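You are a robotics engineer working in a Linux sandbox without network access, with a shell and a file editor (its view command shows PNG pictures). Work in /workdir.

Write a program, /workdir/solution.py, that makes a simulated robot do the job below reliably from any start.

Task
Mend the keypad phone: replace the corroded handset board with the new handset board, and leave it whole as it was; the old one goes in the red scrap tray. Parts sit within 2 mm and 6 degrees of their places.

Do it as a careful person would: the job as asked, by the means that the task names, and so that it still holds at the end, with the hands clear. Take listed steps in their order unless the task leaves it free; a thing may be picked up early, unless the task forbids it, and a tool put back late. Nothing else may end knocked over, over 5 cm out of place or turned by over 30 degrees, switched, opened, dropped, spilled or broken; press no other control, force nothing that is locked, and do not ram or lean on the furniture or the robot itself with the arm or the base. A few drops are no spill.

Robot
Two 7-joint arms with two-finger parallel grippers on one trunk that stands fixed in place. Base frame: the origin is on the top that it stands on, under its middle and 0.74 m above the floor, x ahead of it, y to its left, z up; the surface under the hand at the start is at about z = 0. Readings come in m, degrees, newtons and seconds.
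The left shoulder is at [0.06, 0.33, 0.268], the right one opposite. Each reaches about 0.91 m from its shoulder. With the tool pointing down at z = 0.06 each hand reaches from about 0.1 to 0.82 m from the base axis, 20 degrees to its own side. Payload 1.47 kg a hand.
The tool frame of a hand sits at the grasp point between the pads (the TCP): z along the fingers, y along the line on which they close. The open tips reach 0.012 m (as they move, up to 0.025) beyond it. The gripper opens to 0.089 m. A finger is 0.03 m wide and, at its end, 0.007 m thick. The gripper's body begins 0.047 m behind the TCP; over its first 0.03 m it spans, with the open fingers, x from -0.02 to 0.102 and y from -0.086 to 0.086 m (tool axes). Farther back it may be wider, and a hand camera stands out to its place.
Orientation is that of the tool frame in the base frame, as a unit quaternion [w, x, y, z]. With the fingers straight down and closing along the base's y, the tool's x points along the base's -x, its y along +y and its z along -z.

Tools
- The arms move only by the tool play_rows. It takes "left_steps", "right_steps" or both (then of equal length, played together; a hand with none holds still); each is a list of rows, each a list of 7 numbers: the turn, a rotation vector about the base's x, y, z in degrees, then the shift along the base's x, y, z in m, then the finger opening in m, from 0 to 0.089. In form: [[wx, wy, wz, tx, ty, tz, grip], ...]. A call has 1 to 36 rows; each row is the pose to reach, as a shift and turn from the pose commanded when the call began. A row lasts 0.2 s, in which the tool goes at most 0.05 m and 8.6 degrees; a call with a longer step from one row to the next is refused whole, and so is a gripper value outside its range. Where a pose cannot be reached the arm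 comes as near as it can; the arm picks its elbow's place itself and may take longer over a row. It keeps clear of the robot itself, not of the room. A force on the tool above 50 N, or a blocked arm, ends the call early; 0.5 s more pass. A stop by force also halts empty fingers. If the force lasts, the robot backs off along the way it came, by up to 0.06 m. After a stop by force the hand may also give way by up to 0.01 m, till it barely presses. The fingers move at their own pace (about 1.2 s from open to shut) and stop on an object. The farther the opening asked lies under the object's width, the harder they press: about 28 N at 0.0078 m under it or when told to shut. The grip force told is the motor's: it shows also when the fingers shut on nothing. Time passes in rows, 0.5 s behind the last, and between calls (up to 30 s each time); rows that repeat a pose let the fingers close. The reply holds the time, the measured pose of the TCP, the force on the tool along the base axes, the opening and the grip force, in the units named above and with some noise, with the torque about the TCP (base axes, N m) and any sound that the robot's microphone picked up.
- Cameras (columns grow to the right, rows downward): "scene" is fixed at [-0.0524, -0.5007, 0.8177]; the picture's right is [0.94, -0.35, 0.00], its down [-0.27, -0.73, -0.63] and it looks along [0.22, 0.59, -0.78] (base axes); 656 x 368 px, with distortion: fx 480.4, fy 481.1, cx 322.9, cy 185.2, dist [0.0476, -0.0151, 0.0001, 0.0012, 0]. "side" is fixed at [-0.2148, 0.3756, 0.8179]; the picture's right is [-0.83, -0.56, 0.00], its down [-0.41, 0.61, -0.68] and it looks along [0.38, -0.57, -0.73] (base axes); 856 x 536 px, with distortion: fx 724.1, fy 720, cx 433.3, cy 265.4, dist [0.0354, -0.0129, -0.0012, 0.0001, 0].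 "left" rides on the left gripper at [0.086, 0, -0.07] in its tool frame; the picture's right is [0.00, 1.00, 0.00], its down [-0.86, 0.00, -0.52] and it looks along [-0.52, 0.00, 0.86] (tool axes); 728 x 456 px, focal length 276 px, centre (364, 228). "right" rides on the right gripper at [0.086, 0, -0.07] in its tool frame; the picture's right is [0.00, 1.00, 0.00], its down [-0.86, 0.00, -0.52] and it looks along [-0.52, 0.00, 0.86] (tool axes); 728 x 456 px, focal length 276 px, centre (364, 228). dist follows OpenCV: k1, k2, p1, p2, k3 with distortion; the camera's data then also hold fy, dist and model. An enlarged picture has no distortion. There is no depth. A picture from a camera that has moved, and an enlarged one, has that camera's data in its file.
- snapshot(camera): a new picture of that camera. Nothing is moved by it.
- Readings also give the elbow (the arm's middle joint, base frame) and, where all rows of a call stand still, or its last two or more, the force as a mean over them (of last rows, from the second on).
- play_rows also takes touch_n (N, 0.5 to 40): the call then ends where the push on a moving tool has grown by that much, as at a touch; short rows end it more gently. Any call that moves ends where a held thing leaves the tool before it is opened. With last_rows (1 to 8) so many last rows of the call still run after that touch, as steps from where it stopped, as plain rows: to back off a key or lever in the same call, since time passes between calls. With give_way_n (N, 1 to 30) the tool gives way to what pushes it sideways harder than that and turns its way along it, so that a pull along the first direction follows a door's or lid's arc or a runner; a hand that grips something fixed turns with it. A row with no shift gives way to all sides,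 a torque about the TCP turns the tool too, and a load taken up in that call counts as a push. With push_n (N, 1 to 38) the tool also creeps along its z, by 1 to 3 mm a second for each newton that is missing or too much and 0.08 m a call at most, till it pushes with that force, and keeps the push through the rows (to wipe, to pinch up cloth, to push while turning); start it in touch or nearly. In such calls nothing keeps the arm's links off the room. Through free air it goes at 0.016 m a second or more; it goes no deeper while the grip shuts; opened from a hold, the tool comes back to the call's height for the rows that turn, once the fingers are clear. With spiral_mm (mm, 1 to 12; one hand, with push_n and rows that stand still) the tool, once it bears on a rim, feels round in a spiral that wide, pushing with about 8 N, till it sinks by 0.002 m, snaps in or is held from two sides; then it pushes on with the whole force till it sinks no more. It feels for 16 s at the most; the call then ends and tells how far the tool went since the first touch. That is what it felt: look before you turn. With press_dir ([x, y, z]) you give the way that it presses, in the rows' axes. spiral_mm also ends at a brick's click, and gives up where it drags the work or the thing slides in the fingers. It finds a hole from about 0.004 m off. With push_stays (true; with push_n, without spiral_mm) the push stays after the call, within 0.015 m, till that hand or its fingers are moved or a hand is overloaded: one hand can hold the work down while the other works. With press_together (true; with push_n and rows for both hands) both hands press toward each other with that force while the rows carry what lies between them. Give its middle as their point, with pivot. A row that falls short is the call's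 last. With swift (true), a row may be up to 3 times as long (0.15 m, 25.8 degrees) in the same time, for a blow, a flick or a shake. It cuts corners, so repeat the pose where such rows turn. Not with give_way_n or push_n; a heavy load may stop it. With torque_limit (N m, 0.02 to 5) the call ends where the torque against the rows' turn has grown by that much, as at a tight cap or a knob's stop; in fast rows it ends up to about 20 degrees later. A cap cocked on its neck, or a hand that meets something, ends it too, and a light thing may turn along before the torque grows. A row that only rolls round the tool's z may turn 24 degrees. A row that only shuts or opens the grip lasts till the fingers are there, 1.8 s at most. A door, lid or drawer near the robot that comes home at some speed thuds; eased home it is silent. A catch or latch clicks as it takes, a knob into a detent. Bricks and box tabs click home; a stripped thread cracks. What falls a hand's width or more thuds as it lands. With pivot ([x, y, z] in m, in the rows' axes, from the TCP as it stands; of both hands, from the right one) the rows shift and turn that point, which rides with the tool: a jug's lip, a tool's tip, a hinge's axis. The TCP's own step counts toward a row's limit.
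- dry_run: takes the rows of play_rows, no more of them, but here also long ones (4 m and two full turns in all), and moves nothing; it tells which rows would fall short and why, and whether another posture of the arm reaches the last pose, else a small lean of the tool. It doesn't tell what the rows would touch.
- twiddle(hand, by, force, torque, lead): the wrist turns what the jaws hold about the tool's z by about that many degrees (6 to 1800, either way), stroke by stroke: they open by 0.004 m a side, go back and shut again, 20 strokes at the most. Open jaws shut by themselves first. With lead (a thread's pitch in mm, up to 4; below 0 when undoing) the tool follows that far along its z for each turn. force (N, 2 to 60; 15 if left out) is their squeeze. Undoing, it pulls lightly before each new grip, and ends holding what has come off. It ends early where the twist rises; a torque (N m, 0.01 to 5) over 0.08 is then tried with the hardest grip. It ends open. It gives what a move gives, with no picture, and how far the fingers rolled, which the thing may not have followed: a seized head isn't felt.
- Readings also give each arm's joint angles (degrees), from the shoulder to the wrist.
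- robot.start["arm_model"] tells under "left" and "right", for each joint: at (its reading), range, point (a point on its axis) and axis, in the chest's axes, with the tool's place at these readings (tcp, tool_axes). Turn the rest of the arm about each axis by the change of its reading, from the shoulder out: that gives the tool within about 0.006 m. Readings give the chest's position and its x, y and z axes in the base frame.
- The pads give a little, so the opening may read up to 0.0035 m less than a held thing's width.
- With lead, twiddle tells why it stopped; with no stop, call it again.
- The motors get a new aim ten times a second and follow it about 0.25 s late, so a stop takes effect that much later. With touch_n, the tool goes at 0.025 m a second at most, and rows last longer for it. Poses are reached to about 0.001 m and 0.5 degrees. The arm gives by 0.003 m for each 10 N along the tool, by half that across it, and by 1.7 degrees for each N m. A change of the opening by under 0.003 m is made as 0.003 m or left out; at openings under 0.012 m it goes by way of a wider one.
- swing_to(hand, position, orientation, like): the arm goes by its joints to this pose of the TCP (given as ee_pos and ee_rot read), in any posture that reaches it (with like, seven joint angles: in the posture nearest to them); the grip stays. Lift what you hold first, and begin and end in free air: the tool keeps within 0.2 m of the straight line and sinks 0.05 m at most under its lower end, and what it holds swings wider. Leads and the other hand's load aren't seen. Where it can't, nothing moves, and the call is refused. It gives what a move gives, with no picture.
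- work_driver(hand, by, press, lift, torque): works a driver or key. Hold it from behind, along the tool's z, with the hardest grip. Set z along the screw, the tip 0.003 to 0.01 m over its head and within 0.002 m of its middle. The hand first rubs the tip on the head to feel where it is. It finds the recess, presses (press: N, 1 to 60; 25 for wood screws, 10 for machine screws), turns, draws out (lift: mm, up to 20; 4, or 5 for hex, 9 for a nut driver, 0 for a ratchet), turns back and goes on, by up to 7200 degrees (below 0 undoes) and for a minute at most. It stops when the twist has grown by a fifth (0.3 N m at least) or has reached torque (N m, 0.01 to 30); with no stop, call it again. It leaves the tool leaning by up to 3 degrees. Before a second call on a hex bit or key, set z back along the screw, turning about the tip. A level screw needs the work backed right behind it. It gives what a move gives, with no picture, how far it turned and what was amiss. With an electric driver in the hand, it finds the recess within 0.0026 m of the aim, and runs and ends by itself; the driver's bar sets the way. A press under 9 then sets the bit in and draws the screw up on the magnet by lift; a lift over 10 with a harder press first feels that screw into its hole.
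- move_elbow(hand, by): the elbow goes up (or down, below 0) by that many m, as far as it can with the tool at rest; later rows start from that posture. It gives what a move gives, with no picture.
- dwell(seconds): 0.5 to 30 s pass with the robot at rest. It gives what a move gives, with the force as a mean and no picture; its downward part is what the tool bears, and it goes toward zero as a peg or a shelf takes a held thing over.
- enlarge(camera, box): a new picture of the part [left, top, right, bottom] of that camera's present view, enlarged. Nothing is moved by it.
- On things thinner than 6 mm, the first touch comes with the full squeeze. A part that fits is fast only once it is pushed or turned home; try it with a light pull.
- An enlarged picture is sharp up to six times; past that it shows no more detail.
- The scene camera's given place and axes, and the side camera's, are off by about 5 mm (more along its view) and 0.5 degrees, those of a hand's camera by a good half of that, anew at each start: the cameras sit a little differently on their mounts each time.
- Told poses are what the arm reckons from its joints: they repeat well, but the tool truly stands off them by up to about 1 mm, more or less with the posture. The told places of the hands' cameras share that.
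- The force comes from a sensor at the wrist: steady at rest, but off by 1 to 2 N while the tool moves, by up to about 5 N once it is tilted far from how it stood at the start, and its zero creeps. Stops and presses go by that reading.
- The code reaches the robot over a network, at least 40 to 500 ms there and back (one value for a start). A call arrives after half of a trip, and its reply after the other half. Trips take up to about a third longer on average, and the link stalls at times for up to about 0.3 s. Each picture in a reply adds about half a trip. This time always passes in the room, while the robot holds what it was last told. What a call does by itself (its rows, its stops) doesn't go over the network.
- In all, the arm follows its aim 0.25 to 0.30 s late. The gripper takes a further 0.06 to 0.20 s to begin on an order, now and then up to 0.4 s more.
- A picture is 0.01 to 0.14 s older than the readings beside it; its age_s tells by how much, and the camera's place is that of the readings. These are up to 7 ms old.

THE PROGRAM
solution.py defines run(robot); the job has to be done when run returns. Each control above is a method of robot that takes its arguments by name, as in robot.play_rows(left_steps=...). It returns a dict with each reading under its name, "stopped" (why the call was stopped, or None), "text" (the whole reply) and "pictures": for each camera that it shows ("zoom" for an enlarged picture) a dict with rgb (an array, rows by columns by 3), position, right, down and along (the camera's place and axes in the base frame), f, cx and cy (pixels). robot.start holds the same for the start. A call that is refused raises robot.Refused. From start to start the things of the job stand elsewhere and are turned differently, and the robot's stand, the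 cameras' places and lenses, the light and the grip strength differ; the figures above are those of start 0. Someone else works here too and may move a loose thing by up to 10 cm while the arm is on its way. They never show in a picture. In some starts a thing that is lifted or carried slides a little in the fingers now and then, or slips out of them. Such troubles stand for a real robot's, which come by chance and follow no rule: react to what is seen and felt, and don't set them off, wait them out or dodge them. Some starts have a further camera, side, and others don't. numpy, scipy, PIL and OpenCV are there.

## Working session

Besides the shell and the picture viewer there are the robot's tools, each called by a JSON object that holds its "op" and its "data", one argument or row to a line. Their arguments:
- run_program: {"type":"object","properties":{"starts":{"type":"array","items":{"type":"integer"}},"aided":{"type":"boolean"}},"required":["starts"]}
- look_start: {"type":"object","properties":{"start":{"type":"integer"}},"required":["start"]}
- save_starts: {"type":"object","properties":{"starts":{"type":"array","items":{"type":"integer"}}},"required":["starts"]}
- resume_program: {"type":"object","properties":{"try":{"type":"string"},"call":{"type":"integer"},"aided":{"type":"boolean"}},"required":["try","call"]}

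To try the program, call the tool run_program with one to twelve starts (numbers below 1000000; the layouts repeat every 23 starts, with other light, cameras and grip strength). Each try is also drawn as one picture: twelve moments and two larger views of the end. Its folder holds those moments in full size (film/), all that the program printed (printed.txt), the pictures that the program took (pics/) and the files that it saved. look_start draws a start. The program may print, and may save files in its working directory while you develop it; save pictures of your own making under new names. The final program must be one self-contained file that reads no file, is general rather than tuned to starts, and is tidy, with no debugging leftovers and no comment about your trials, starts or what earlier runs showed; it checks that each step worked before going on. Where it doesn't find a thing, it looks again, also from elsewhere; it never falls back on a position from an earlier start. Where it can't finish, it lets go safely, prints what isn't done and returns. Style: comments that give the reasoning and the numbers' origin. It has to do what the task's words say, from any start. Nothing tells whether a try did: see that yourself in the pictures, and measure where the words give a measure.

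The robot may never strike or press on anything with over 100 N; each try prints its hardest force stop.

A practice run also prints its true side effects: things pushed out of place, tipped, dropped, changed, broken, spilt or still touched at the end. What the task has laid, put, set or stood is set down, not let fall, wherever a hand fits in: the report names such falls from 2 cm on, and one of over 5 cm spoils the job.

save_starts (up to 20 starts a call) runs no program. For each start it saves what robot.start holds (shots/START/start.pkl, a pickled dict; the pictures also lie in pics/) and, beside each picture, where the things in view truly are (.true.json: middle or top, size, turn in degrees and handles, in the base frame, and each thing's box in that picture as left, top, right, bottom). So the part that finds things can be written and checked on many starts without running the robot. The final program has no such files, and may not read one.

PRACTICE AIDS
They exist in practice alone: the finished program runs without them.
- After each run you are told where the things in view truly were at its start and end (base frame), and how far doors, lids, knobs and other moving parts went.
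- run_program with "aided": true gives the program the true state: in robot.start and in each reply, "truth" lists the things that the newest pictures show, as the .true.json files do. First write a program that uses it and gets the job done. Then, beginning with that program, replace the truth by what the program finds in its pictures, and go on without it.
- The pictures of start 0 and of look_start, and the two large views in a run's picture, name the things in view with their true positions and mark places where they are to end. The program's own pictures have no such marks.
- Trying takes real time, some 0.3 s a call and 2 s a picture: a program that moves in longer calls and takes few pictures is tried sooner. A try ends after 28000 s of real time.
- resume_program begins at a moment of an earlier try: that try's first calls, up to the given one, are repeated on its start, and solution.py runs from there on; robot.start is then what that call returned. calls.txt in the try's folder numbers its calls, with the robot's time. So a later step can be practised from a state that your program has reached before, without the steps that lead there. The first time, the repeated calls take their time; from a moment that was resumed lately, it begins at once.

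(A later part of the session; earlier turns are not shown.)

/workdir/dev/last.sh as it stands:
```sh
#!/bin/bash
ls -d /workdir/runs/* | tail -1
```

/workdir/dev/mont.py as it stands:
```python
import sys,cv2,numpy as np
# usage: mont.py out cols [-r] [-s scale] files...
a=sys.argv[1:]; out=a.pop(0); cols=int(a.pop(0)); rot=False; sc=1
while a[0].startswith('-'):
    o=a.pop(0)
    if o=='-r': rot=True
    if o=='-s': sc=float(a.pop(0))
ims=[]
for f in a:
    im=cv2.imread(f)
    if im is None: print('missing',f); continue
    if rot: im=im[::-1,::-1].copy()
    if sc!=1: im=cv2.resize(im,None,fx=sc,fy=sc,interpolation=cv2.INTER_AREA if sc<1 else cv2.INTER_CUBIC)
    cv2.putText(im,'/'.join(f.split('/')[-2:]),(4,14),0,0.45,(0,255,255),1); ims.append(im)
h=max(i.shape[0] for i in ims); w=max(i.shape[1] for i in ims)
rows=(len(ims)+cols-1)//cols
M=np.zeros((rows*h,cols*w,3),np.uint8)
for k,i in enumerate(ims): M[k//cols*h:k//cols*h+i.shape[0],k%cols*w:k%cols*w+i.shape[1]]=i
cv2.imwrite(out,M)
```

```bash
cd /workdir; grep -v "^      #" runs/015_start0/log.txt | cut -c1-170 | head -330
```

```text
 > swing (330.00 520.00 350.00|90.00 0.00 180.00) 
    J [24.6, -42.0, -39.6, 122.2, -25.2, 92.3, 81.8]
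 > swing (330.00 -520.00 350.00|-90.00 0.00 180.00) 
    J [24.6, -42.2, -39.5, 122.3, -25.3, 92.3, 82.0]
 > swing (230.00 0.00 350.00|0.00 0.00 180.00) 
    J [59.5, -20.7, 2.4, 117.6, 1.0, 83.1, 61.8]
 > calibrate 
    cal v008 (-0.51 0.66 -3.29|0.08 0.03 0.04) (85.76 -0.27 -70.27|89.99 0.04 -31.17) [1.0, 1.0, 1.0]
 > find cream rest 
    look v011 cream rest (185.42 186.73 6.41|0.04 0.01 0.08) q [1.0, 1.0]
    look v013 cream rest (185.14 185.74 6.67|-0.05 -0.25 0.09) q [0.9, 0.9]
 > find front cover 
    look v016 front cover (191.04 0.76 26.93|-0.07 -0.50 0.34) q [0.89, 0.89]
    look v018 front cover (190.22 0.54 26.68|-0.05 -0.24 0.49) q [0.86, 0.86]
 > find front cover (190.22 0.54 26.68|-0.05 -0.24 0.49) 
    look v020 front cover (190.50 0.59 26.59|-0.08 -0.23 0.30) q [0.86, 0.86, 0.1]
    misfit 238.68 20.23
 > pick front cover (190.50 0.59 26.59|-0.08 -0.23 0.30) 
   > settle (190.50 0.59 57.77|-0.08 0.00 180.00) 
   > lower 6.55 
    look v028 front cover (190.32 0.43 39.81|-0.05 -0.17 0.29) q [0.83, 0.83, 0.83, 0.11]
    grip (0.20 0.13 25.50|0.11 0.09 -0.29)
 > put_down (150.18 235.77 6.67|-0.05 0.00 0.00) 
    look v030 front cover (150.67 236.07 40.07|0.02 0.17 -0.27) q [0.86, 0.86, 0.86]
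    grip (0.27 0.07 25.73|0.05 -0.06 -0.21)
   > lower 20 
 > find front cover (149.36 236.08 7.57|0.07 -0.06 0.32) 
    look v036 front cover (149.15 235.92 7.65|-0.08 -0.04 0.10) q [0.92, 0.92]
    misfit 1.06 1.06
 > find keypad (163.22 0.55 27.57|-0.05 -0.24 0.49) 
    look v038 keypad (163.33 0.57 27.43|0.08 -0.34 -0.11) q [0.9, 0.9, 0.28, 0.2]
 > find keypad (163.33 0.57 27.43|0.08 -0.34 -0.11) 
    look v040 keypad (163.49 0.44 27.37|0.07 -0.25 -0.24) q [0.9, 0.9, 0.3, 0.17]
    misfit 179.33 20.85
 > pick keypad (163.49 0.44 27.37|0.07 -0.25 -0.24) 
   > settle (163.49 0.44 61.58|0.07 0.00 180.00) 
   > lower 7.09 
    look v047 keypad (161.49 0.59 36.06|0.10 1.20 -0.11) q [0.9, 0.9, 0.28, 0.33]
    grip (1.55 -0.09 30.43|-0.02 -1.32 0.31)
 > put_down (164.13 179.76 6.67|-0.05 0.00 0.00) 
    look v049 keypad (164.01 180.06 35.00|0.04 0.02 0.23) q [0.88, 0.88, 0.38, 0.23]
    grip (1.67 -0.04 30.56|-0.05 -1.35 0.22)
   > lower 20 
 > find keypad (164.18 179.77 5.74|0.05 0.09 0.24) 
    look v055 keypad (166.31 179.86 7.36|-0.02 -0.53 0.16) q [0.9, 0.9, 0.25, 0.35]
    misfit 2.12 0.91
 > find display (211.22 0.51 27.76|-0.05 -0.24 0.49) 
    look v057 display (211.36 0.80 27.40|-0.10 -0.39 0.23) q [1.0, 1.0, 0.08, 0.03]
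 > find display (211.36 0.80 27.40|-0.10 -0.39 0.23) 
    look v059 display (211.42 0.87 27.05|-0.12 -0.37 0.21) q [1.0, 1.0, 0.36, 0.08]
    misfit 188.28 20.55
 > pick display (211.42 0.87 27.05|-0.12 -0.37 0.21) 
   > settle (209.44 0.88 59.59|-0.12 7.00 180.00) 
   > lower 6.90 
    look v066 display (211.47 1.14 38.95|-0.20 -0.38 -0.25) q [0.97, 0.97, 0.47, 1.0]
    grip (-1.63 -0.06 26.41|0.05 7.04 0.15)
 > put_down (247.14 185.69 6.67|-0.05 0.00 0.00) 
    look v068 display (246.93 185.44 39.98|-0.19 0.02 0.21) q [0.94, 0.94, 0.36, 0.47]
    grip (-1.67 -0.07 26.39|0.02 7.02 0.20)
   > lower 20 
 > find display (246.87 185.58 7.70|-0.11 0.20 -0.21) 
    look v074 display (246.78 185.63 7.29|0.19 -0.41 0.19) q [1.0, 1.0]
    misfit 0.47 0.80
 > find receiver capsule (239.22 0.48 27.88|-0.05 -0.24 0.49) 
    look v076 receiver capsule (239.59 0.57 27.63|-0.22 -0.57 0.17) q [1.0, 1.0, 0.82, 0.66]
 > find receiver capsule (239.59 0.57 27.63|-0.22 -0.57 0.17) 
    look v078 receiver capsule (239.43 0.60 27.48|-0.18 -0.53 0.16) q [1.0, 1.0, 0.84, 0.86]
    misfit 240.23 20.85
 > pick receiver capsule (239.43 0.60 27.48|-0.18 -0.53 0.16) 
   > settle (239.43 0.60 59.42|-0.18 0.00 180.00) 
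   > lower 6.20 
    look v092 receiver capsule (239.87 1.26 38.45|-0.30 -0.04 0.07) q [0.91, 0.91, 0.77, 0.82]
    grip (-0.87 0.03 26.84|0.12 0.41 -0.09)
 > put_down (247.19 240.69 6.67|-0.05 0.00 0.00) 
    look v094 receiver capsule (247.03 240.08 38.81|-0.31 0.03 0.08) q [0.96, 0.96, 0.86, 0.82]
    grip (-0.86 0.04 26.88|0.13 0.35 -0.10)
   > lower 20 
 > find receiver capsule (247.61 240.70 7.82|0.22 0.11 -0.36) 
    look v100 receiver capsule (247.48 240.69 7.57|0.25 -0.18 0.02) q [1.0, 1.0, 0.82, 0.84]
    misfit 0.31 0.91
 > find corroded board (190.22 0.54 26.68|-0.05 -0.24 0.49) 
    look v102 corroded board (189.93 0.69 26.34|-0.15 -0.20 0.54) q [0.75, 0.75, 0.58, 0.5]
 > swing (330.00 -520.00 350.00|-90.00 0.00 180.00) 
    J [24.6, -41.5, -39.4, 122.1, -25.1, 92.3, 82.2]
 > swing (230.00 0.00 350.00|0.00 0.00 180.00) 
    J [61.1, -20.6, 1.2, 117.4, 0.5, 83.2, 62.1]
 > calibrate 
    cal v108 (-0.31 -1.32 -6.47|-0.05 0.07 0.05) (86.48 0.26 -69.76|90.05 0.08 -31.23) [1.0, 1.0, 1.0]
 > find red scrap tray 
    look v111 red scrap tray (267.94 -209.70 2.60|96.32 -0.45 0.38) q [1.0, 1.0]
    look v113 red scrap tray None q [0.23, 0.4]
    look v114 red scrap tray None q [0.25, 0.2, 0.35]
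    look v115 red scrap tray None q [0.0, 0.03, 0.03]
    look v116 red scrap tray None q [0.0, 0.03, 0.03]
    look v119 red scrap tray (267.50 -207.15 3.28|96.81 0.99 -1.03) q [1.0, 1.0]
    look v121 red scrap tray (270.13 -204.32 4.62|-83.60 -0.11 0.09) q [0.75, 0.75, 0.15, 0.75]
 > find new board 
    look v124 new board (106.05 -139.29 14.27|-7.74 0.47 0.08) q [0.98, 0.98]
    look v126 new board (107.51 -138.52 13.96|-7.61 0.28 0.01) q [1.0, 1.0, 0.53, 0.5]
 > find corroded board (190.22 0.54 26.68|-0.05 -0.24 0.49) 
    look v128 corroded board (189.49 0.38 25.63|-0.05 0.21 -0.06) q [0.94, 0.94, 0.94, 0.17]
 > find corroded board (189.49 0.38 25.63|-0.05 0.21 -0.06) 
    look v130 corroded board (189.39 0.31 25.96|-0.07 0.17 -0.05) q [0.94, 0.94, 0.94, 0.17]
    misfit 275.39 21.50
 > pick corroded board (189.39 0.31 25.96|-0.07 0.17 -0.05) 
   > settle (190.55 0.31 57.27|-0.07 12.00 180.00) 
   > lower 8.22 
    look v138 corroded board (190.03 0.26 41.82|-0.01 0.22 -0.17) q [0.78, 0.78, 0.36, 0.36]
    grip (1.00 0.00 24.01|0.13 11.54 0.03)
 > put_down (270.13 -204.32 4.62|-83.60 0.00 0.00) 
    look v140 corroded board (270.08 -205.42 42.17|-83.68 -0.03 0.45) q [0.81, 0.81, 0.5, 0.36]
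    grip (0.28 -0.06 23.79|0.12 11.51 0.07)
   > lower 20 
 > find corroded board (269.59 -204.08 8.81|-83.65 0.12 -0.31) 
    look v146 corroded board (269.90 -204.00 5.83|-83.60 0.09 -0.06) q [0.69, 0.72, 0.61, 0.61]
    misfit 0.39 1.31
 > find new board (107.51 -138.52 13.96|-7.61 0.28 0.01) 
    look v148 new board (107.51 -138.45 13.95|-7.61 0.32 0.02) q [1.0, 1.0, 0.47, 0.48]
    misfit 168.46 -11.56
 > pick new board (107.51 -138.45 13.95|-7.61 0.32 0.02) 
   > settle (108.65 -138.60 45.26|-7.61 12.00 180.00) 
   > lower 9.22 
    look v159 new board (107.52 -137.82 42.50|-7.63 0.36 0.62) q [0.85, 0.85, 0.45, 0.46]
    grip (1.11 0.17 23.04|-0.23 11.10 -0.38)
 > seat (189.49 0.38 25.63|-0.05 0.21 -0.06) 
    look v161 new board (189.10 -0.15 43.29|-0.26 0.37 -0.22) q [0.9, 0.9, 0.47, 0.47]
    grip (1.02 0.15 22.97|-0.21 11.11 -0.32)
   > settle (190.60 0.55 54.59|-0.28 11.32 179.61) 
    look v163 new board (189.55 0.55 31.79|-0.25 0.32 -0.23) q [0.91, 0.91, 0.47, 0.48]
    grip (1.01 0.14 22.93|-0.23 11.14 -0.32)
    misfit 0.37 0.31
   > lower 8 
    misfit 0.61 0.63
 > find new board (189.55 -0.05 26.07|-0.24 0.33 -0.30) 
    look v168 new board (189.84 0.13 26.08|-0.18 0.30 -0.04) q [0.91, 0.91, 0.53, 0.47]
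    misfit 0.53 0.54
 > swing (330.00 520.00 350.00|90.00 0.00 180.00) 
    J [24.8, -41.9, -39.6, 122.1, -25.3, 92.4, 82.1]
 > swing (230.00 0.00 350.00|0.00 0.00 180.00) 
    J [61.3, -20.2, 1.6, 117.1, 0.1, 83.3, 62.7]
 > find new board (190.22 0.54 26.68|-0.05 -0.24 0.49) 
    look v173 new board (190.07 0.76 26.51|-0.30 -0.18 0.11) q [0.91, 0.91, 0.48, 0.47]
 > find receiver capsule (247.48 240.69 7.57|0.25 -0.18 0.02) 
    look v175 receiver capsule (247.32 240.58 7.68|0.25 -0.35 0.04) q [1.0, 1.0, 0.82, 0.66]
    misfit 240.17 -19.92
 > pick receiver capsule (247.32 240.58 7.68|0.25 -0.35 0.04) 
   > settle (247.32 240.58 39.62|0.25 0.00 180.00) 
   > lower 6.60 
    look v187 receiver capsule (247.25 240.42 41.48|0.46 -0.25 2.11) q [0.96, 0.96, 0.86, 0.86]
    grip (-0.39 0.92 25.15|-0.18 0.32 -2.27)
 > seat (239.59 0.57 27.63|-0.22 -0.57 0.17) 
    look v189 receiver capsule (239.43 0.66 40.91|-0.15 -0.77 0.23) q [0.96, 0.96, 0.82, 0.86]
    grip (-0.37 1.01 25.12|-0.02 0.45 -2.52)
   > settle (238.97 1.51 58.75|-0.23 -0.12 177.64) 
    look v194 receiver capsule (239.35 0.39 33.40|-0.26 -0.75 0.09) q [0.96, 0.96, 0.86, 0.82]
    grip (-0.38 1.00 25.11|-0.01 0.48 -2.52)
    misfit 0.31 -0.21
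   > lower 8 
    misfit 0.27 2.08
    look v197 receiver capsule (239.26 0.33 35.91|-0.28 -0.75 0.12) q [0.96, 0.96, 0.86, 0.82]
    grip (-0.38 1.00 25.10|0.00 0.49 -2.52)
   > settle (238.96 1.51 58.73|-0.21 -0.08 177.64) 
    look v199 receiver capsule (239.66 0.30 33.74|-0.30 -0.75 0.09) q [0.96, 0.96, 0.86, 0.82]
    grip (-0.40 1.00 25.09|0.01 0.49 -2.52)
    misfit 0.28 0.12
   > lower 8 
    misfit 0.06 2.01
    look v202 receiver capsule (239.66 0.50 36.03|-0.28 -0.75 0.07) q [0.96, 0.96, 0.86, 0.82]
    grip (-0.39 0.99 25.09|0.00 0.49 -2.50)
   > settle (238.95 1.50 58.72|-0.21 -0.08 177.67) 
    look v205 receiver capsule (239.68 0.76 33.30|-0.07 -0.75 0.10) q [0.96, 0.96, 0.82, 0.86]
    grip (-0.39 0.99 25.10|0.00 0.47 -2.48)
    misfit 0.22 -0.31
   > lower 8 
    misfit 0.30 2.10
    look v208 receiver capsule (239.67 0.63 36.02|-0.05 -0.72 0.07) q [0.96, 0.96, 0.82, 0.86]
    grip (-0.40 0.98 25.10|-0.01 0.46 -2.47)
   > settle (238.94 1.48 58.72|-0.23 -0.11 177.70) 
    look v214 receiver capsule (239.81 0.37 34.07|-0.19 -0.74 0.03) q [0.96, 0.96, 0.86, 0.82]
    grip (-0.40 0.96 25.10|-0.02 0.44 -2.42)
    misfit 0.29 0.46
   > lower 8 
    misfit 0.45 2.10
    look v217 receiver capsule (239.62 0.14 35.80|-0.20 -0.74 0.04) q [0.96, 0.96, 0.86, 0.82]
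    grip (-0.42 0.97 25.08|-0.00 0.45 -2.44)
PRINT Trying again: the receiver capsule does not go into its seat.
 > let_go 
   > lower 40.87 
 > find receiver capsule (239.56 0.09 29.72|-0.22 -0.80 0.15) 
    look v222 receiver capsule (239.44 0.71 27.67|-0.23 -0.58 0.14) q [0.57, 1.0, 0.82, 0.82]
    misfit 0.21 0.05
 > find display (246.78 185.63 7.29|0.19 -0.41 0.19) 
    look v224 display (246.73 185.43 7.24|0.20 -0.42 0.25) q [1.0, 1.0]
    misfit 188.10 -20.14
 > pick display (246.73 185.43 7.24|0.20 -0.42 0.25) 
   > settle (244.75 185.43 39.78|0.20 7.00 180.00) 
   > lower 7.30 
    look v231 display (246.65 185.12 38.96|-0.32 -0.44 0.17) q [0.94, 0.94, 0.28, 0.56]
    grip (-1.71 0.05 26.62|0.05 7.23 -0.12)
 > seat (211.36 0.80 27.40|-0.10 -0.39 0.23) 
    look v233 display (210.88 1.15 39.02|0.16 -0.49 0.14) q [0.97, 0.97, 0.5, 0.47]
    grip (-1.63 0.03 26.67|0.06 7.29 -0.08)
   > settle (209.56 0.74 60.06|-0.01 6.91 -179.85) 
    look v236 display (210.60 0.30 33.36|-0.03 -0.02 0.41) q [1.0, 1.0, 1.0, 0.81]
    grip (-1.64 0.04 26.66|0.07 7.28 -0.10)
    misfit 0.92 0.13
   > settle (209.54 0.74 60.05|-0.00 6.89 -179.87) 
    look v246 display (211.81 -0.11 33.89|-0.37 -0.36 0.31) q [0.97, 0.97, 0.5, 0.47]
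    grip (-1.63 0.03 26.67|0.06 7.27 -0.06)
    misfit 1.13 0.52
   > settle (209.55 0.73 60.06|-0.01 6.89 -179.83) 
    look v256 display (211.27 1.28 33.84|0.17 -0.53 0.19) q [1.0, 1.0, 0.47, 0.39]
    grip (-1.64 0.03 26.66|0.07 7.28 -0.08)
    misfit 0.59 0.51
   > lower 8 
    misfit 0.68 0.45
 > find display (211.63 1.28 27.76|0.25 -0.63 0.21) 
    look v261 display (211.38 1.07 27.53|0.08 -0.37 0.14) q [1.0, 1.0, 0.42, 0.19]
    misfit 0.34 0.16
 > find keypad (166.31 179.86 7.36|-0.02 -0.53 0.16) 
    look v263 keypad (166.27 180.00 7.60|0.02 -0.41 -0.46) q [0.9, 0.9, 0.25, 0.33]
    misfit 179.52 -19.71
 > pick keypad (166.27 180.00 7.60|0.02 -0.41 -0.46) 
   > settle (166.27 180.00 41.81|0.02 0.00 180.00) 
   > lower 7.16 
    look v270 keypad (163.88 179.58 35.32|-0.24 1.01 -0.10) q [0.85, 0.85, 0.28, 0.25]
    grip (1.09 0.01 30.51|0.10 -1.23 0.09)
 > seat (163.33 0.57 27.43|0.08 -0.34 -0.11) 
    look v272 keypad (163.63 0.48 35.56|0.23 -0.48 -0.45) q [0.88, 0.88, 0.12, 0.3]
    grip (1.11 -0.04 30.53|0.12 -1.23 0.19)
   > settle (164.26 0.59 63.97|0.21 -1.57 -179.92) 
    look v277 keypad (163.76 0.05 33.18|-0.15 -0.50 -0.41) q [0.88, 0.88, 0.28, 0.28]
    grip (1.09 -0.04 30.50|0.10 -1.22 0.19)
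    misfit 0.73 -0.12
   > settle (164.24 0.59 63.94|0.19 -1.56 -179.92) 
    look v283 keypad (163.35 0.60 33.40|-0.13 -0.50 -0.33) q [0.88, 0.88, 0.17, 0.33]
    grip (1.09 -0.04 30.49|0.07 -1.21 0.19)
    misfit 0.13 0.07
   > lower 8 
    misfit 0.25 -1.43
 > find keypad (163.28 0.38 25.90|-0.08 -0.51 -0.31) 
    look v288 keypad (165.26 0.59 28.23|-0.06 -1.93 -0.12) q [0.88, 0.88, 0.2, 0.38]
    misfit 1.77 1.34
 > pick keypad (165.26 0.59 28.23|-0.06 -1.93 -0.12) 
   > settle (165.26 0.59 62.44|-0.06 0.00 180.00) 
   > lower 8.34 
    look v298 keypad (163.10 0.09 35.21|-0.23 -0.44 0.07) q [0.9, 0.9, 0.28, 0.23]
    grip (2.42 0.06 30.83|-0.00 0.73 -0.05)
 > seat (163.33 0.57 27.43|0.08 -0.34 -0.11) 
    look v300 keypad (163.47 0.93 34.84|0.28 -0.43 0.08) q [0.88, 0.88, 0.28, 0.2]
    grip (2.46 0.07 30.88|-0.02 0.71 -0.06)
   > settle (165.61 0.70 64.33|0.07 0.36 179.83) 
    look v307 keypad (163.27 0.67 33.30|0.21 -0.41 0.10) q [0.88, 0.88, 0.28, 0.5]
    grip (2.47 0.07 30.91|-0.03 0.67 -0.06)
    misfit 0.16 -0.05
   > lower 8 
    misfit 0.28 -1.58
 > find keypad (163.57 0.55 25.77|0.25 -0.44 0.06) 
    look v312 keypad (166.00 0.65 28.21|0.32 -1.91 -0.40) q [0.9, 0.9, 0.23, 0.38]
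    misfit 2.54 1.38
 > pick keypad (166.00 0.65 28.21|0.32 -1.91 -0.40) 
   > settle (166.00 0.65 62.42|0.32 0.00 180.00) 
   > lower 7.75 
    look v323 keypad (163.58 0.22 34.61|0.14 -0.54 -0.09) q [0.9, 0.9, 0.35, 0.25]
    grip (2.50 -0.02 31.01|-0.05 0.75 0.14)
 > seat (163.33 0.57 27.43|0.08 -0.34 -0.11) 
    look v325 keypad (163.87 1.14 35.42|0.17 -0.61 -0.03) q [0.9, 0.9, 0.23, 0.2]
    grip (2.54 0.01 31.00|-0.08 0.82 0.09)
   > settle (165.68 0.64 64.45|0.01 0.48 179.98) 
    look v334 keypad (162.98 1.07 33.62|-0.10 -0.15 0.21) q [0.9, 0.9, 0.28, 0.35]
    grip (2.53 0.00 31.00|-0.07 0.81 0.09)
    misfit 0.61 0.25
   > lower 8 
    misfit 0.55 -1.17
 > find keypad (163.80 0.83 26.19|-0.04 -0.24 0.25) 
    look v339 keypad (166.09 0.28 28.09|0.07 -1.93 -0.12) q [0.9, 0.9, 0.2, 0.35]
    misfit 2.59 1.20
 > pick keypad (166.09 0.28 28.09|0.07 -1.93 -0.12) 
   > settle (166.09 0.28 62.30|0.07 0.00 180.00) 
   > lower 7.68 
    look v347 keypad (163.64 -0.12 35.65|-0.14 0.19 0.11) q [0.88, 0.88, 0.17, 0.38]
    grip (2.64 -0.06 30.64|-0.22 -0.22 0.21)
 > seat (163.33 0.57 27.43|0.08 -0.34 -0.11) 
    look v349 keypad (163.32 1.31 35.33|0.36 -0.27 -0.03) q [0.88, 0.88, 0.3, 0.3]
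    grip (2.66 -0.04 30.67|-0.21 -0.20 0.18)
   > settle (165.81 0.59 64.11|-0.12 -0.55 -179.93) 
    look v352 keypad (163.47 0.43 33.09|0.24 -0.20 0.16) q [0.88, 0.88, 0.17, 0.57]
    grip (2.66 -0.08 30.65|-0.19 -0.18 0.26)
    misfit 0.28 -0.29
   > lower 8 
    misfit 0.35 -1.43
 > find keypad (163.53 0.40 25.94|0.31 -0.16 0.08) 
    look v357 keypad (165.75 0.41 28.02|0.34 -1.95 -0.06) q [0.9, 0.9, 0.33, 0.38]
    misfit 2.29 1.15
 > pick keypad (165.75 0.41 28.02|0.34 -1.95 -0.06) 
   > settle (165.75 0.41 62.23|0.34 0.00 180.00) 
   > lower 7.25 
    look v364 keypad (163.47 0.44 35.42|0.42 -0.28 0.09) q [0.9, 0.9, 0.35, 0.28]
    grip (2.45 0.08 30.64|-0.00 0.18 -0.10)
 > seat (163.33 0.57 27.43|0.08 -0.34 -0.11) 
    look v366 keypad (163.47 0.45 35.43|0.42 -0.33 0.19) q [0.88, 0.88, 0.23, 0.38]
    grip (2.48 0.12 30.63|-0.00 0.23 -0.19)
   > settle (165.63 0.75 64.08|0.08 -0.11 179.70) 
    look v368 keypad (163.33 0.58 33.34|-0.07 -0.14 -0.26) q [0.88, 0.88, 0.23, 0.25]
    grip (2.48 0.13 30.62|-0.00 0.23 -0.22)
    misfit 0.09 -0.03
   > lower 8 
    misfit 0.24 -0.98
 > find keypad (163.09 0.54 26.37|0.00 -0.12 -0.24) 
    look v373 keypad (165.32 0.46 28.11|0.04 -1.99 -0.04) q [0.9, 0.9, 0.5, 0.55]
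    misfit 1.80 1.26
 > pick keypad (165.32 0.46 28.11|0.04 -1.99 -0.04) 
   > settle (165.32 0.46 62.32|0.04 0.00 180.00) 
   > lower 8.05 
    look v383 keypad (163.42 0.51 34.89|-0.06 -0.62 -0.13) q [0.9, 0.9, 0.2, 0.25]
    grip (2.29 -0.18 30.53|0.00 0.43 0.52)
 > seat (163.33 0.57 27.43|0.08 -0.34 -0.11) 
    look v385 keypad (163.06 0.64 34.82|-0.05 -0.08 0.08) q [0.9, 0.9, 0.28, 0.4]
    grip (2.28 -0.18 30.53|-0.00 0.36 0.49)
   > settle (165.43 0.45 63.98|0.08 0.02 -179.61) 
    look v388 keypad (163.62 0.45 33.70|-0.01 -0.34 -0.58) q [0.9, 0.9, 0.17, 0.5]
    grip (2.28 -0.18 30.54|-0.01 0.36 0.50)
    misfit 0.34 0.40
   > lower 8 
    misfit 0.30 -1.07
Traceback (most recent call last):
  File "solution.py", line 739, in run
    try: _run(robot)
         ~~~~^^^^^^^
  File "solution.py", line 688, in run
```

View /workdir/runs/015_start0/film.png

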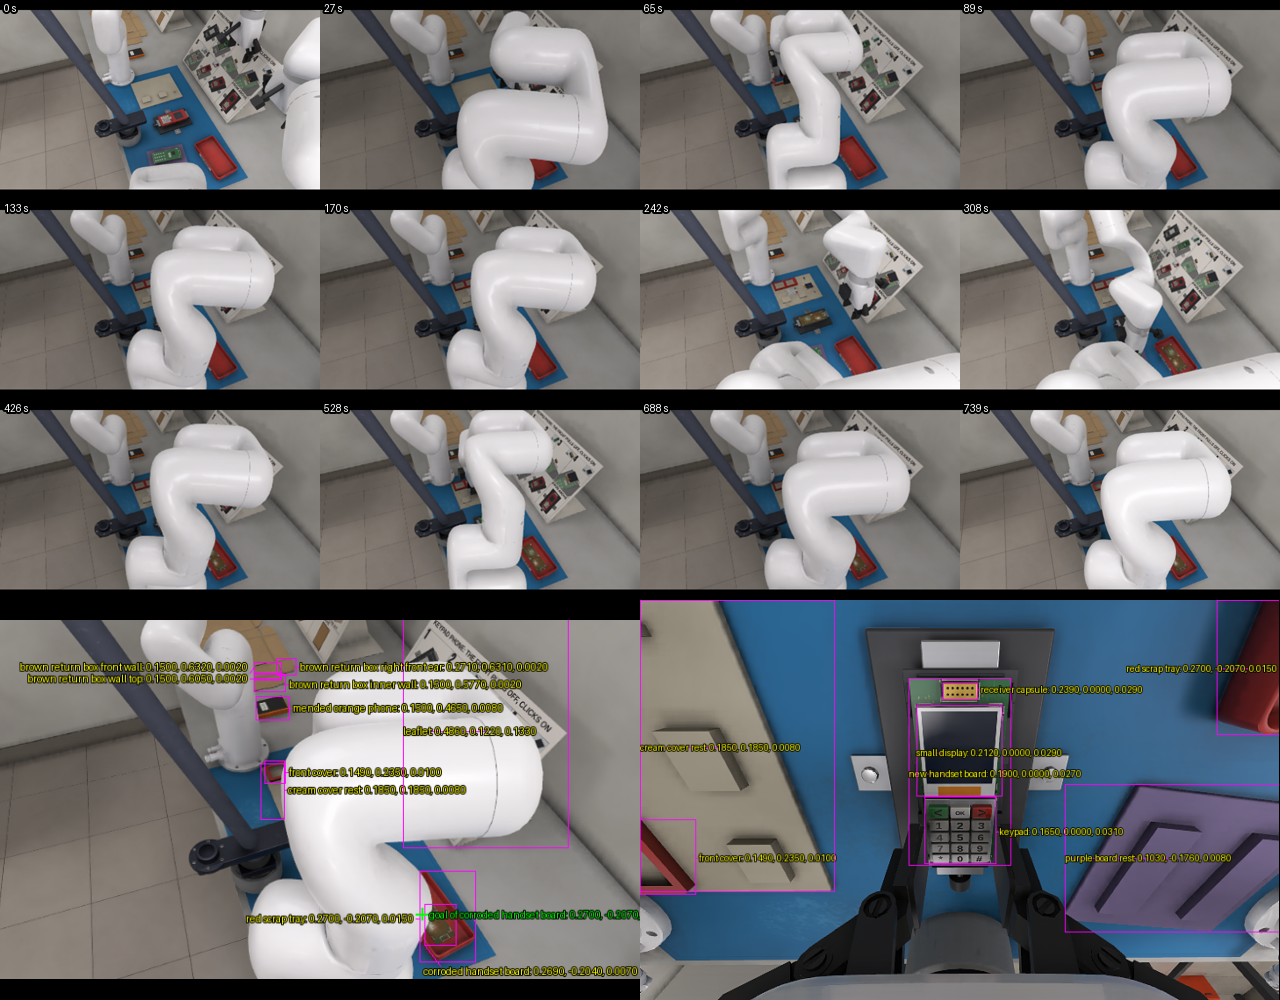

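```bash
cd /workdir; sed -n '/> pick keypad (163.49/,/look v055/p' runs/015_start0/log.txt | cut -c1-200; sed -n '/> pick receiver capsule (247.32/,/look v197/p' runs/015_start0/log.txt | cut -c1-170;  sed -n '/look v236/,/look v256/p' runs/015_start0/log.txt | cut -c1-170; python3 dev/mont.py /tmp/m.png 2 runs/015_start0/v0{40,47}.jpg runs/015_start0/v{175,194,113,121}.jpg
```

```text
 > pick keypad (163.49 0.44 27.37|0.07 -0.25 -0.24) 
      #41 t87 r (164.10 0.30 61.40|0.11 -0.11 0.23) F [0.4, 0.2, 0.1] w36.5 0.1 
   > settle (163.49 0.44 61.58|0.07 0.00 180.00) 
      #42 t89 r (163.50 0.30 61.10|0.23 -0.12 0.23) F [0.1, -0.1, 0.0] w36.5 0.2 
   > lower 7.09 
      #43 t92 r (163.60 0.80 54.40|0.11 -0.11 0.23) F [0.1, 0.1, 0.3] w36.5 0.2 stopped in row 13 (right hand): the force on the tool changed by as much as was asked; the
      #44 t94 r (163.70 0.90 55.60|0.11 -0.11 0.23) F [-0.2, -1.1, 3.3] w31.9 15.5 
      #45 t97 r (163.60 0.60 60.60|0.11 -0.11 0.23) F [0.2, 0.2, -0.1] w31.9 15.3 
      #46 t98 r (163.60 0.70 66.50|0.11 -0.11 0.23) F [0.5, 0.0, 0.0] w31.9 16.1 
    look v047 keypad (161.49 0.59 36.06|0.10 1.20 -0.11) q [0.9, 0.9, 0.28, 0.33]
    grip (1.55 -0.09 30.43|-0.02 -1.32 0.31)
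 > put_down (164.13 179.76 6.67|-0.05 0.00 0.00) 
      #48 t103 r (165.70 180.00 65.50|-0.01 -1.38 0.46) F [-0.1, -0.3, 0.2] w31.9 15.3 
    look v049 keypad (164.01 180.06 35.00|0.04 0.02 0.23) q [0.88, 0.88, 0.38, 0.23]
    grip (1.67 -0.04 30.56|-0.05 -1.35 0.22)
      #50 t105 r (165.80 179.80 49.10|-0.01 -1.38 0.46) F [0.0, 0.1, 0.0] w31.9 15.4 
   > lower 20 
      #51 t111 r (165.90 179.60 36.30|-0.01 -1.26 0.46) F [0.2, 0.4, 0.7] w31.9 15.8 stopped in row 25 (right hand): the force on the tool changed by as much as was asked; the
      #52 t113 r (165.90 179.70 36.30|0.11 -1.26 -0.00) F [0.1, 0.0, 0.1] w36.5 0.1 
      #53 t116 r (165.70 180.00 65.60|0.11 -1.26 -0.00) F [0.4, 0.1, 0.1] w36.5 0.0 
 > find keypad (164.18 179.77 5.74|0.05 0.09 0.24) 
      #54 t118 r (164.20 179.50 66.70|-0.00 -0.23 0.46) F [0.4, 0.0, 0.0] w36.5 0.1 
    look v055 keypad (166.31 179.86 7.36|-0.02 -0.53 0.16) q [0.9, 0.9, 0.25, 0.35]
 > pick receiver capsule (247.32 240.58 7.68|0.25 -0.35 0.04) 
      #176 t366 r (247.30 241.60 40.00|0.57 -0.23 0.11) F [0.0, 0.0, 0.5] w20.3 0.2 
   > settle (247.32 240.58 39.62|0.25 0.00 180.00) 
      #177 t367 r (247.50 240.10 39.70|-0.11 0.34 0.11) F [0.2, 0.2, 0.6] w20.3 0.1 
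      #178 t369 r (247.40 241.30 39.20|0.34 -0.23 -0.12) F [-0.3, -0.1, 0.3] w20.3 0.0 
      #179 t371 r (246.80 240.10 40.20|0.46 -0.23 -0.00) F [0.2, -0.4, 0.6] w20.3 0.1 
      #180 t373 r (247.80 240.70 39.20|0.46 0.34 0.12) F [0.0, -0.1, 0.4] w20.3 0.0 
      #181 t374 r (247.30 240.90 39.60|-0.23 -0.23 0.00) F [0.1, 0.1, 0.5] w20.3 0.1 
      #182 t376 r (247.00 240.90 39.40|0.23 0.00 -0.11) F [-0.1, -0.1, 0.3] w20.3 0.0 
   > lower 6.60 
      #183 t380 r (246.90 240.40 33.30|0.34 0.00 -0.11) F [0.1, -0.1, 0.2] w20.3 0.0 
      #184 t382 r (246.90 240.40 33.30|0.23 0.00 -0.11) F [0.2, 0.0, 0.4] w13.9 17.5 
      #185 t384 r (246.80 240.50 38.40|0.23 0.00 -0.11) F [0.3, -0.4, 0.2] w13.9 17.3 
      #186 t386 r (246.90 240.50 66.60|0.23 0.00 -0.11) F [0.2, -0.1, 0.4] w13.9 17.6 
    look v187 receiver capsule (247.25 240.42 41.48|0.46 -0.25 2.11) q [0.96, 0.96, 0.86, 0.86]
    grip (-0.39 0.92 25.15|-0.18 0.32 -2.27)
 > seat (239.59 0.57 27.63|-0.22 -0.57 0.17) 
      #188 t392 r (238.80 1.80 66.10|-0.11 -0.35 -2.29) F [0.1, -0.3, 0.3] w13.9 17.9 
    look v189 receiver capsule (239.43 0.66 40.91|-0.15 -0.77 0.23) q [0.96, 0.96, 0.82, 0.86]
    grip (-0.37 1.01 25.12|-0.02 0.45 -2.52)
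      #190 t394 r (239.80 0.50 59.10|-0.23 0.11 -2.06) F [0.4, 0.0, 0.6] w13.9 18.0 
   > settle (238.97 1.51 58.75|-0.23 -0.12 177.64) 
      #191 t395 r (238.30 2.60 58.10|-0.22 -0.35 -2.41) F [0.0, 0.0, 0.6] w13.9 17.6 
      #192 t397 r (239.50 1.20 58.90|-0.35 0.22 -2.29) F [-0.3, -0.1, 0.3] w13.9 16.9 
      #193 t399 r (238.90 1.80 58.70|-0.22 -0.35 -2.41) F [0.0, -0.2, 0.7] w13.9 17.5 
    look v194 receiver capsule (239.35 0.39 33.40|-0.26 -0.75 0.09) q [0.96, 0.96, 0.86, 0.82]
    grip (-0.38 1.00 25.11|-0.01 0.48 -2.52)
    misfit 0.31 -0.21
   > lower 8 
      #195 t402 r (238.60 1.50 54.80|-0.22 -0.35 -2.41) F [0.2, -0.1, 1.0] w13.9 17.5 stopped in row 9 (right hand): the force on the tool changed by as much as was asked
    misfit 0.27 2.08
      #196 t404 r (238.60 1.30 61.10|-0.22 -0.35 -2.41) F [0.1, -0.1, 0.5] w13.9 17.4 
    look v197 receiver capsule (239.26 0.33 35.91|-0.28 -0.75 0.12) q [0.96, 0.96, 0.86, 0.82]
    look v236 display (210.60 0.30 33.36|-0.03 -0.02 0.41) q [1.0, 1.0, 1.0, 0.81]
    grip (-1.64 0.04 26.66|0.07 7.28 -0.10)
    misfit 0.92 0.13
      #237 t473 r (210.00 1.50 60.20|0.13 6.77 0.24) F [-0.1, -0.3, 0.4] w36.0 16.5 
   > settle (209.54 0.74 60.05|-0.00 6.89 -179.87) 
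      #238 t475 r (209.00 0.10 59.90|0.35 6.77 0.14) F [0.2, -0.1, 0.5] w36.0 16.7 
      #239 t477 r (209.40 0.60 60.00|-0.36 6.88 -0.25) F [0.4, -0.3, 0.5] w36.0 16.4 
      #240 t478 r (209.90 1.10 60.10|0.25 6.88 0.36) F [0.4, -0.4, 0.7] w36.0 16.6 
      #241 t480 r (209.60 0.10 60.00|-0.32 6.88 0.32) F [0.5, 0.1, 0.3] w36.0 16.6 
      #242 t482 r (209.50 1.10 60.20|0.22 7.00 -0.10) F [0.4, -0.2, 0.3] w36.0 16.5 
      #243 t484 r (209.20 0.70 59.80|-0.32 6.88 0.32) F [0.3, -0.1, 0.4] w36.0 16.1 
      #244 t485 r (209.30 0.80 59.80|0.22 7.00 -0.10) F [0.2, 0.1, 0.2] w36.0 16.3 
      #245 t487 r (209.90 -0.10 60.60|-0.32 6.88 0.32) F [0.1, 0.1, 0.4] w36.0 16.2 
    look v246 display (211.81 -0.11 33.89|-0.37 -0.36 0.31) q [0.97, 0.97, 0.5, 0.47]
    grip (-1.63 0.03 26.67|0.06 7.27 -0.06)
    misfit 1.13 0.52
      #247 t489 r (209.20 1.30 59.70|0.36 6.88 0.25) F [0.3, -0.1, 0.4] w36.0 16.2 
   > settle (209.55 0.73 60.06|-0.01 6.89 -179.83) 
      #248 t491 r (210.30 0.90 60.20|-0.24 7.11 -0.24) F [0.0, 0.0, 0.7] w36.0 16.7 
      #249 t492 r (209.20 0.90 60.20|0.36 6.77 0.25) F [0.3, -0.2, 0.6] w36.0 16.1 
      #250 t494 r (210.00 0.60 60.00|-0.21 6.88 0.33) F [0.4, 0.0, 0.5] w36.0 16.5 
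      #251 t496 r (209.00 0.80 60.00|-0.09 6.88 0.34) F [0.4, -0.1, 0.6] w36.0 16.4 
      #252 t498 r (209.90 0.00 59.60|-0.09 6.77 0.34) F [0.4, -0.1, 0.3] w36.0 16.2 
      #253 t499 r (209.10 1.60 60.50|0.22 7.00 -0.10) F [0.4, -0.1, 0.3] w36.0 16.3 
      #254 t501 r (209.80 0.00 60.20|-0.32 6.88 0.32) F [0.5, 0.1, 0.4] w36.0 16.9 
      #255 t503 r (209.60 1.30 60.20|0.35 6.65 0.14) F [0.3, -0.2, 0.9] w36.0 16.2 
    look v256 display (211.27 1.28 33.84|0.17 -0.53 0.19) q [1.0, 1.0, 0.47, 0.39]
```

View /tmp/m.png

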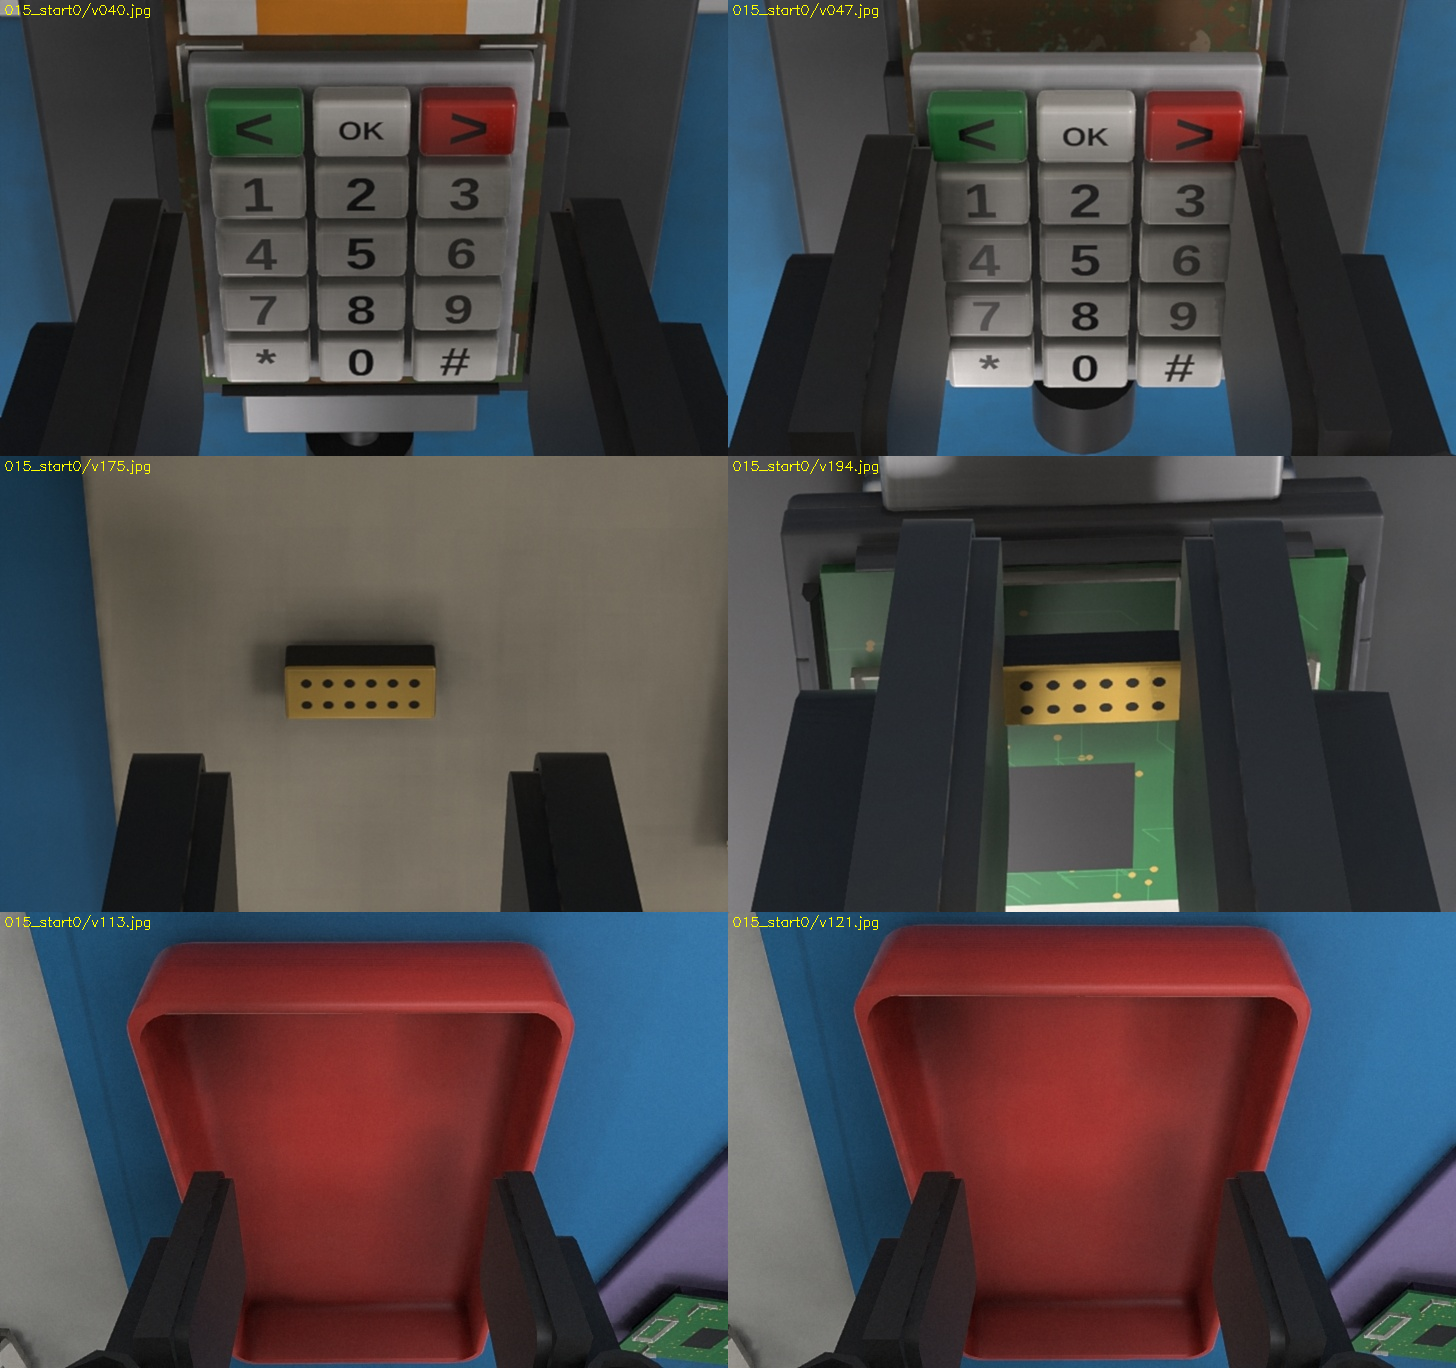

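```bash
cd /workdir; cat > dev/x1.py <<'E'
def run(robot):
    rng=np.random.default_rng(1)
    def call(rows):
        o=robot.play_rows(right_steps=[[*map(float,r[3:]),*[float(x)/1000 for x in r[:3]],0.0365] for r in rows])
        q=o['right_ee_rot']; return np.r_[np.array(o['right_ee_pos'])*1000,(Rotation.from_quat([*q[1:],q[0]])*Rotation.from_euler('x',180,degrees=True)).as_rotvec(degrees=True)]
    np.set_printoptions(precision=2,suppress=True,linewidth=220)
    Z=np.zeros(6)
    p0=call([[0,0,15,0,0,0]]*2)
    f=open('log.txt','w')
    for name,h,yaw,out,back in [('2.5 1/1',2.5,1,1,1),('5 1/1',5,2,1,1),('10 1/1',10,4,1,1),('20 1/1',20,6,1,1),('5 1/3',5,2,1,3),('10 1/3',10,4,1,3),('20 1/4',20,6,1,4),('4 3/1',4,2,3,1)]:
        E=[]
        for k in range(8):
            a=2.4*k; H=np.array([h*np.cos(a),h*np.sin(a),1,0,0,yaw*(-1)**k])
            rows=[H*(i+1)/out for i in range(out)]+[H]+[H*(1-(i+1)/back) for i in range(back)]+[Z]
            E.append(call(rows)-p0)
        E=np.array(E); f.write(name+' sd '+str(E.std(0))+' dsd '+str(np.diff(E,axis=0).std(0)/1.41)+'\n'+str(E[:,[0,1,5]].T)+'\n')
    f.close()
E
cd dev; cat p1_geometry.py x1.py > ../solution.py
```

```text
(no output)
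```

{"op": "resume_program", "data": {
  "try": "015_start0",
  "call": 40
}}

```text
start 0: the program ran to its end; ended at 213 s after 65 calls; force stops 0; side effects: none; picture: runs/016_start0/film.png
truly, at the start (base frame, m): new handset board middle [0.108, -0.139, 0.015], turned -98.0 degrees; keypad middle [0.163, 0.0, 0.031], turned -90.0 degrees; small display middle [0.211, 0.0, 0.029], turned -90.0 degrees; front cover middle [0.19, 0.0, 0.029], turned -90.0 degrees; scrap top [0.27, -0.207, 0.006], turned -84.0 degrees; leaflet middle [0.486, 0.122, 0.133], turned -89.0 degrees; red scrap tray middle [0.27, -0.207, 0.015], turned -84.0 degrees; washer middle [0.247, -0.447, 0.015], turned -90.0 degrees; washer middle [0.247, -0.492, 0.015], turned -90.0 degrees; clamp jaw middle [0.18, -0.451, 0.015], turned -90.0 degrees; purple board rest middle [0.103, -0.176, 0.008], turned -98.0 degrees; cream cover rest middle [0.185, 0.185, 0.008], turned -90.0 degrees; thumb nut middle [0.247, -0.56, 0.014], turned -90.0 degrees; grey clamp rest middle [0.185, -0.515, 0.008], turned -90.0 degrees
truly, at the end (base frame, m): new handset board middle [0.108, -0.139, 0.015], turned -98.0 degrees; keypad middle [0.163, 0.0, 0.031], turned -90.0 degrees; small display middle [0.211, 0.0, 0.029], turned -90.0 degrees; receiver capsule middle [0.239, 0.0, 0.029], turned -90.0 degrees; front cover middle [0.149, 0.235, 0.01], turned -90.0 degrees; corroded handset board middle [0.19, 0.0, 0.027], turned -90.0 degrees; scrap top [0.27, -0.207, 0.006], turned -84.0 degrees; cream cover rest middle [0.185, 0.185, 0.008], turned -90.0 degrees; purple board rest middle [0.103, -0.176, 0.008], turned -98.0 degrees; red scrap tray middle [0.27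, -0.207, 0.015], turned -84.0 degrees; leaflet middle [0.486, 0.122, 0.133], turned -89.0 degrees; brown return box right front ear middle [0.271, 0.631, 0.002], turned to -0.0 degrees (shut 90.0, open 0.0); mended orange phone middle [0.15, 0.465, 0.008], turned -90.0 degrees; brown return box inner wall middle [0.15, 0.577, 0.002], turned to -0.0 degrees (shut 90.0, open 0.0); brown return box wall top middle [0.15, 0.605, 0.002], turned to -0.0 degrees (shut 90.0, open 0.0); brown return box front wall middle [0.15, 0.632, 0.002], turned to -0.0 degrees (shut 90.0, open 0.0)
truly, parts that move: brown return box right front ear turns from 90 (shut) to 0 (open) degrees: -0 at the start, -0 to -0 on the way, -0 at the end; brown return box inner wall turns from 90 (shut) to 0 (open) degrees: -0 at the start, -0 to -0 on the way, -0 at the end; brown return box wall top turns from 90 (shut) to 0 (open) degrees: -0 at the start, -0 to -0 on the way, -0 at the end; brown return box front wall turns from 90 (shut) to 0 (open) degrees: -0 at the start, -0 to -0 on the way, -0 at the end; brown return box right side turns from 90 (shut) to 0 (open) degrees: 0 at the start, 0 to 0 on the way, 0 at the end
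```

```bash
cd /workdir; cat $(dev/last.sh)/log.txt
```

```text
2.5 1/1 sd [0.08 0.13 0.24 0.   0.   0.11] dsd [0.09 0.14 0.24 0.   0.   0.09]
[[ 0.2   0.5   0.4   0.3   0.3   0.3   0.3   0.3 ]
 [-0.1  -0.1   0.3   0.    0.   -0.1  -0.1  -0.1 ]
 [ 0.   -0.34 -0.34 -0.34 -0.34 -0.23 -0.23 -0.23]]
5 1/1 sd [0.25 0.35 0.29 0.1  0.06 0.07] dsd [0.23 0.37 0.29 0.06 0.03 0.05]
[[ 0.9   0.7   0.6   0.8   0.3   0.1   0.7   0.5 ]
 [-0.6  -0.2  -0.2   0.4   0.1  -0.4   0.5   0.  ]
 [-0.34 -0.23 -0.23 -0.11 -0.11 -0.23 -0.23 -0.23]]
10 1/1 sd [0.16 0.26 0.24 0.08 0.04 0.12] dsd [0.19 0.29 0.27 0.06 0.03 0.12]
[[ 0.3   0.6   0.1   0.3   0.4   0.5   0.2   0.2 ]
 [-0.2  -0.1  -0.2   0.4   0.   -0.5   0.   -0.4 ]
 [-0.11 -0.34 -0.23 -0.11 -0.23 -0.46 -0.34 -0.11]]
20 1/1 sd [0.4  0.23 0.31 0.1  0.08 0.11] dsd [0.38 0.29 0.28 0.1  0.09 0.14]
[[ 0.7   0.6   0.    0.4   1.    0.3   0.6   1.4 ]
 [ 0.4   0.2   0.6  -0.2   0.2   0.3   0.5   0.1 ]
 [-0.11 -0.34 -0.11 -0.34 -0.11 -0.11 -0.11 -0.34]]
5 1/3 sd [0.39 0.19 0.29 0.08 0.06 0.14] dsd [0.33 0.19 0.24 0.06 0.03 0.18]
[[ 1.1   0.1   0.1   0.1   0.5  -0.2   0.   -0.1 ]
 [ 0.1   0.1  -0.1  -0.1   0.5   0.2   0.2   0.3 ]
 [-0.11 -0.46 -0.11 -0.11 -0.11 -0.34  0.   -0.23]]
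10 1/3 sd [0.35 0.17 0.19 0.16 0.06 0.15] dsd [0.45 0.11 0.24 0.14 0.05 0.16]
[[ 0.1   0.9   0.4   0.7   0.9   0.1   1.1   0.7 ]
 [ 0.5   0.4   0.1   0.    0.1   0.1   0.3   0.1 ]
 [-0.23 -0.46  0.   -0.11 -0.23 -0.34 -0.23 -0.46]]
20 1/4 sd [0.28 0.38 0.21 0.06 0.04 0.1 ] dsd [0.29 0.39 0.27 0.04 0.04 0.13]
[[ 0.3   0.6   0.    0.5   0.3   0.7   1.    0.6 ]
 [-0.5  -0.3   0.6   0.1   0.4  -0.5  -0.2  -0.2 ]
 [-0.11 -0.34 -0.11 -0.11 -0.34 -0.11 -0.11 -0.23]]
4 3/1 sd [0.18 0.32 0.29 0.06 0.06 0.1 ] dsd [0.19 0.32 0.25 0.06 0.04 0.08]
[[ 0.6   0.7   0.5   0.6   0.5   0.1   0.6   0.7 ]
 [-0.4  -0.1   0.7   0.3   0.    0.3  -0.2   0.2 ]
 [-0.11 -0.11  0.   -0.23 -0.23 -0.11 -0.23 -0.34]]
```

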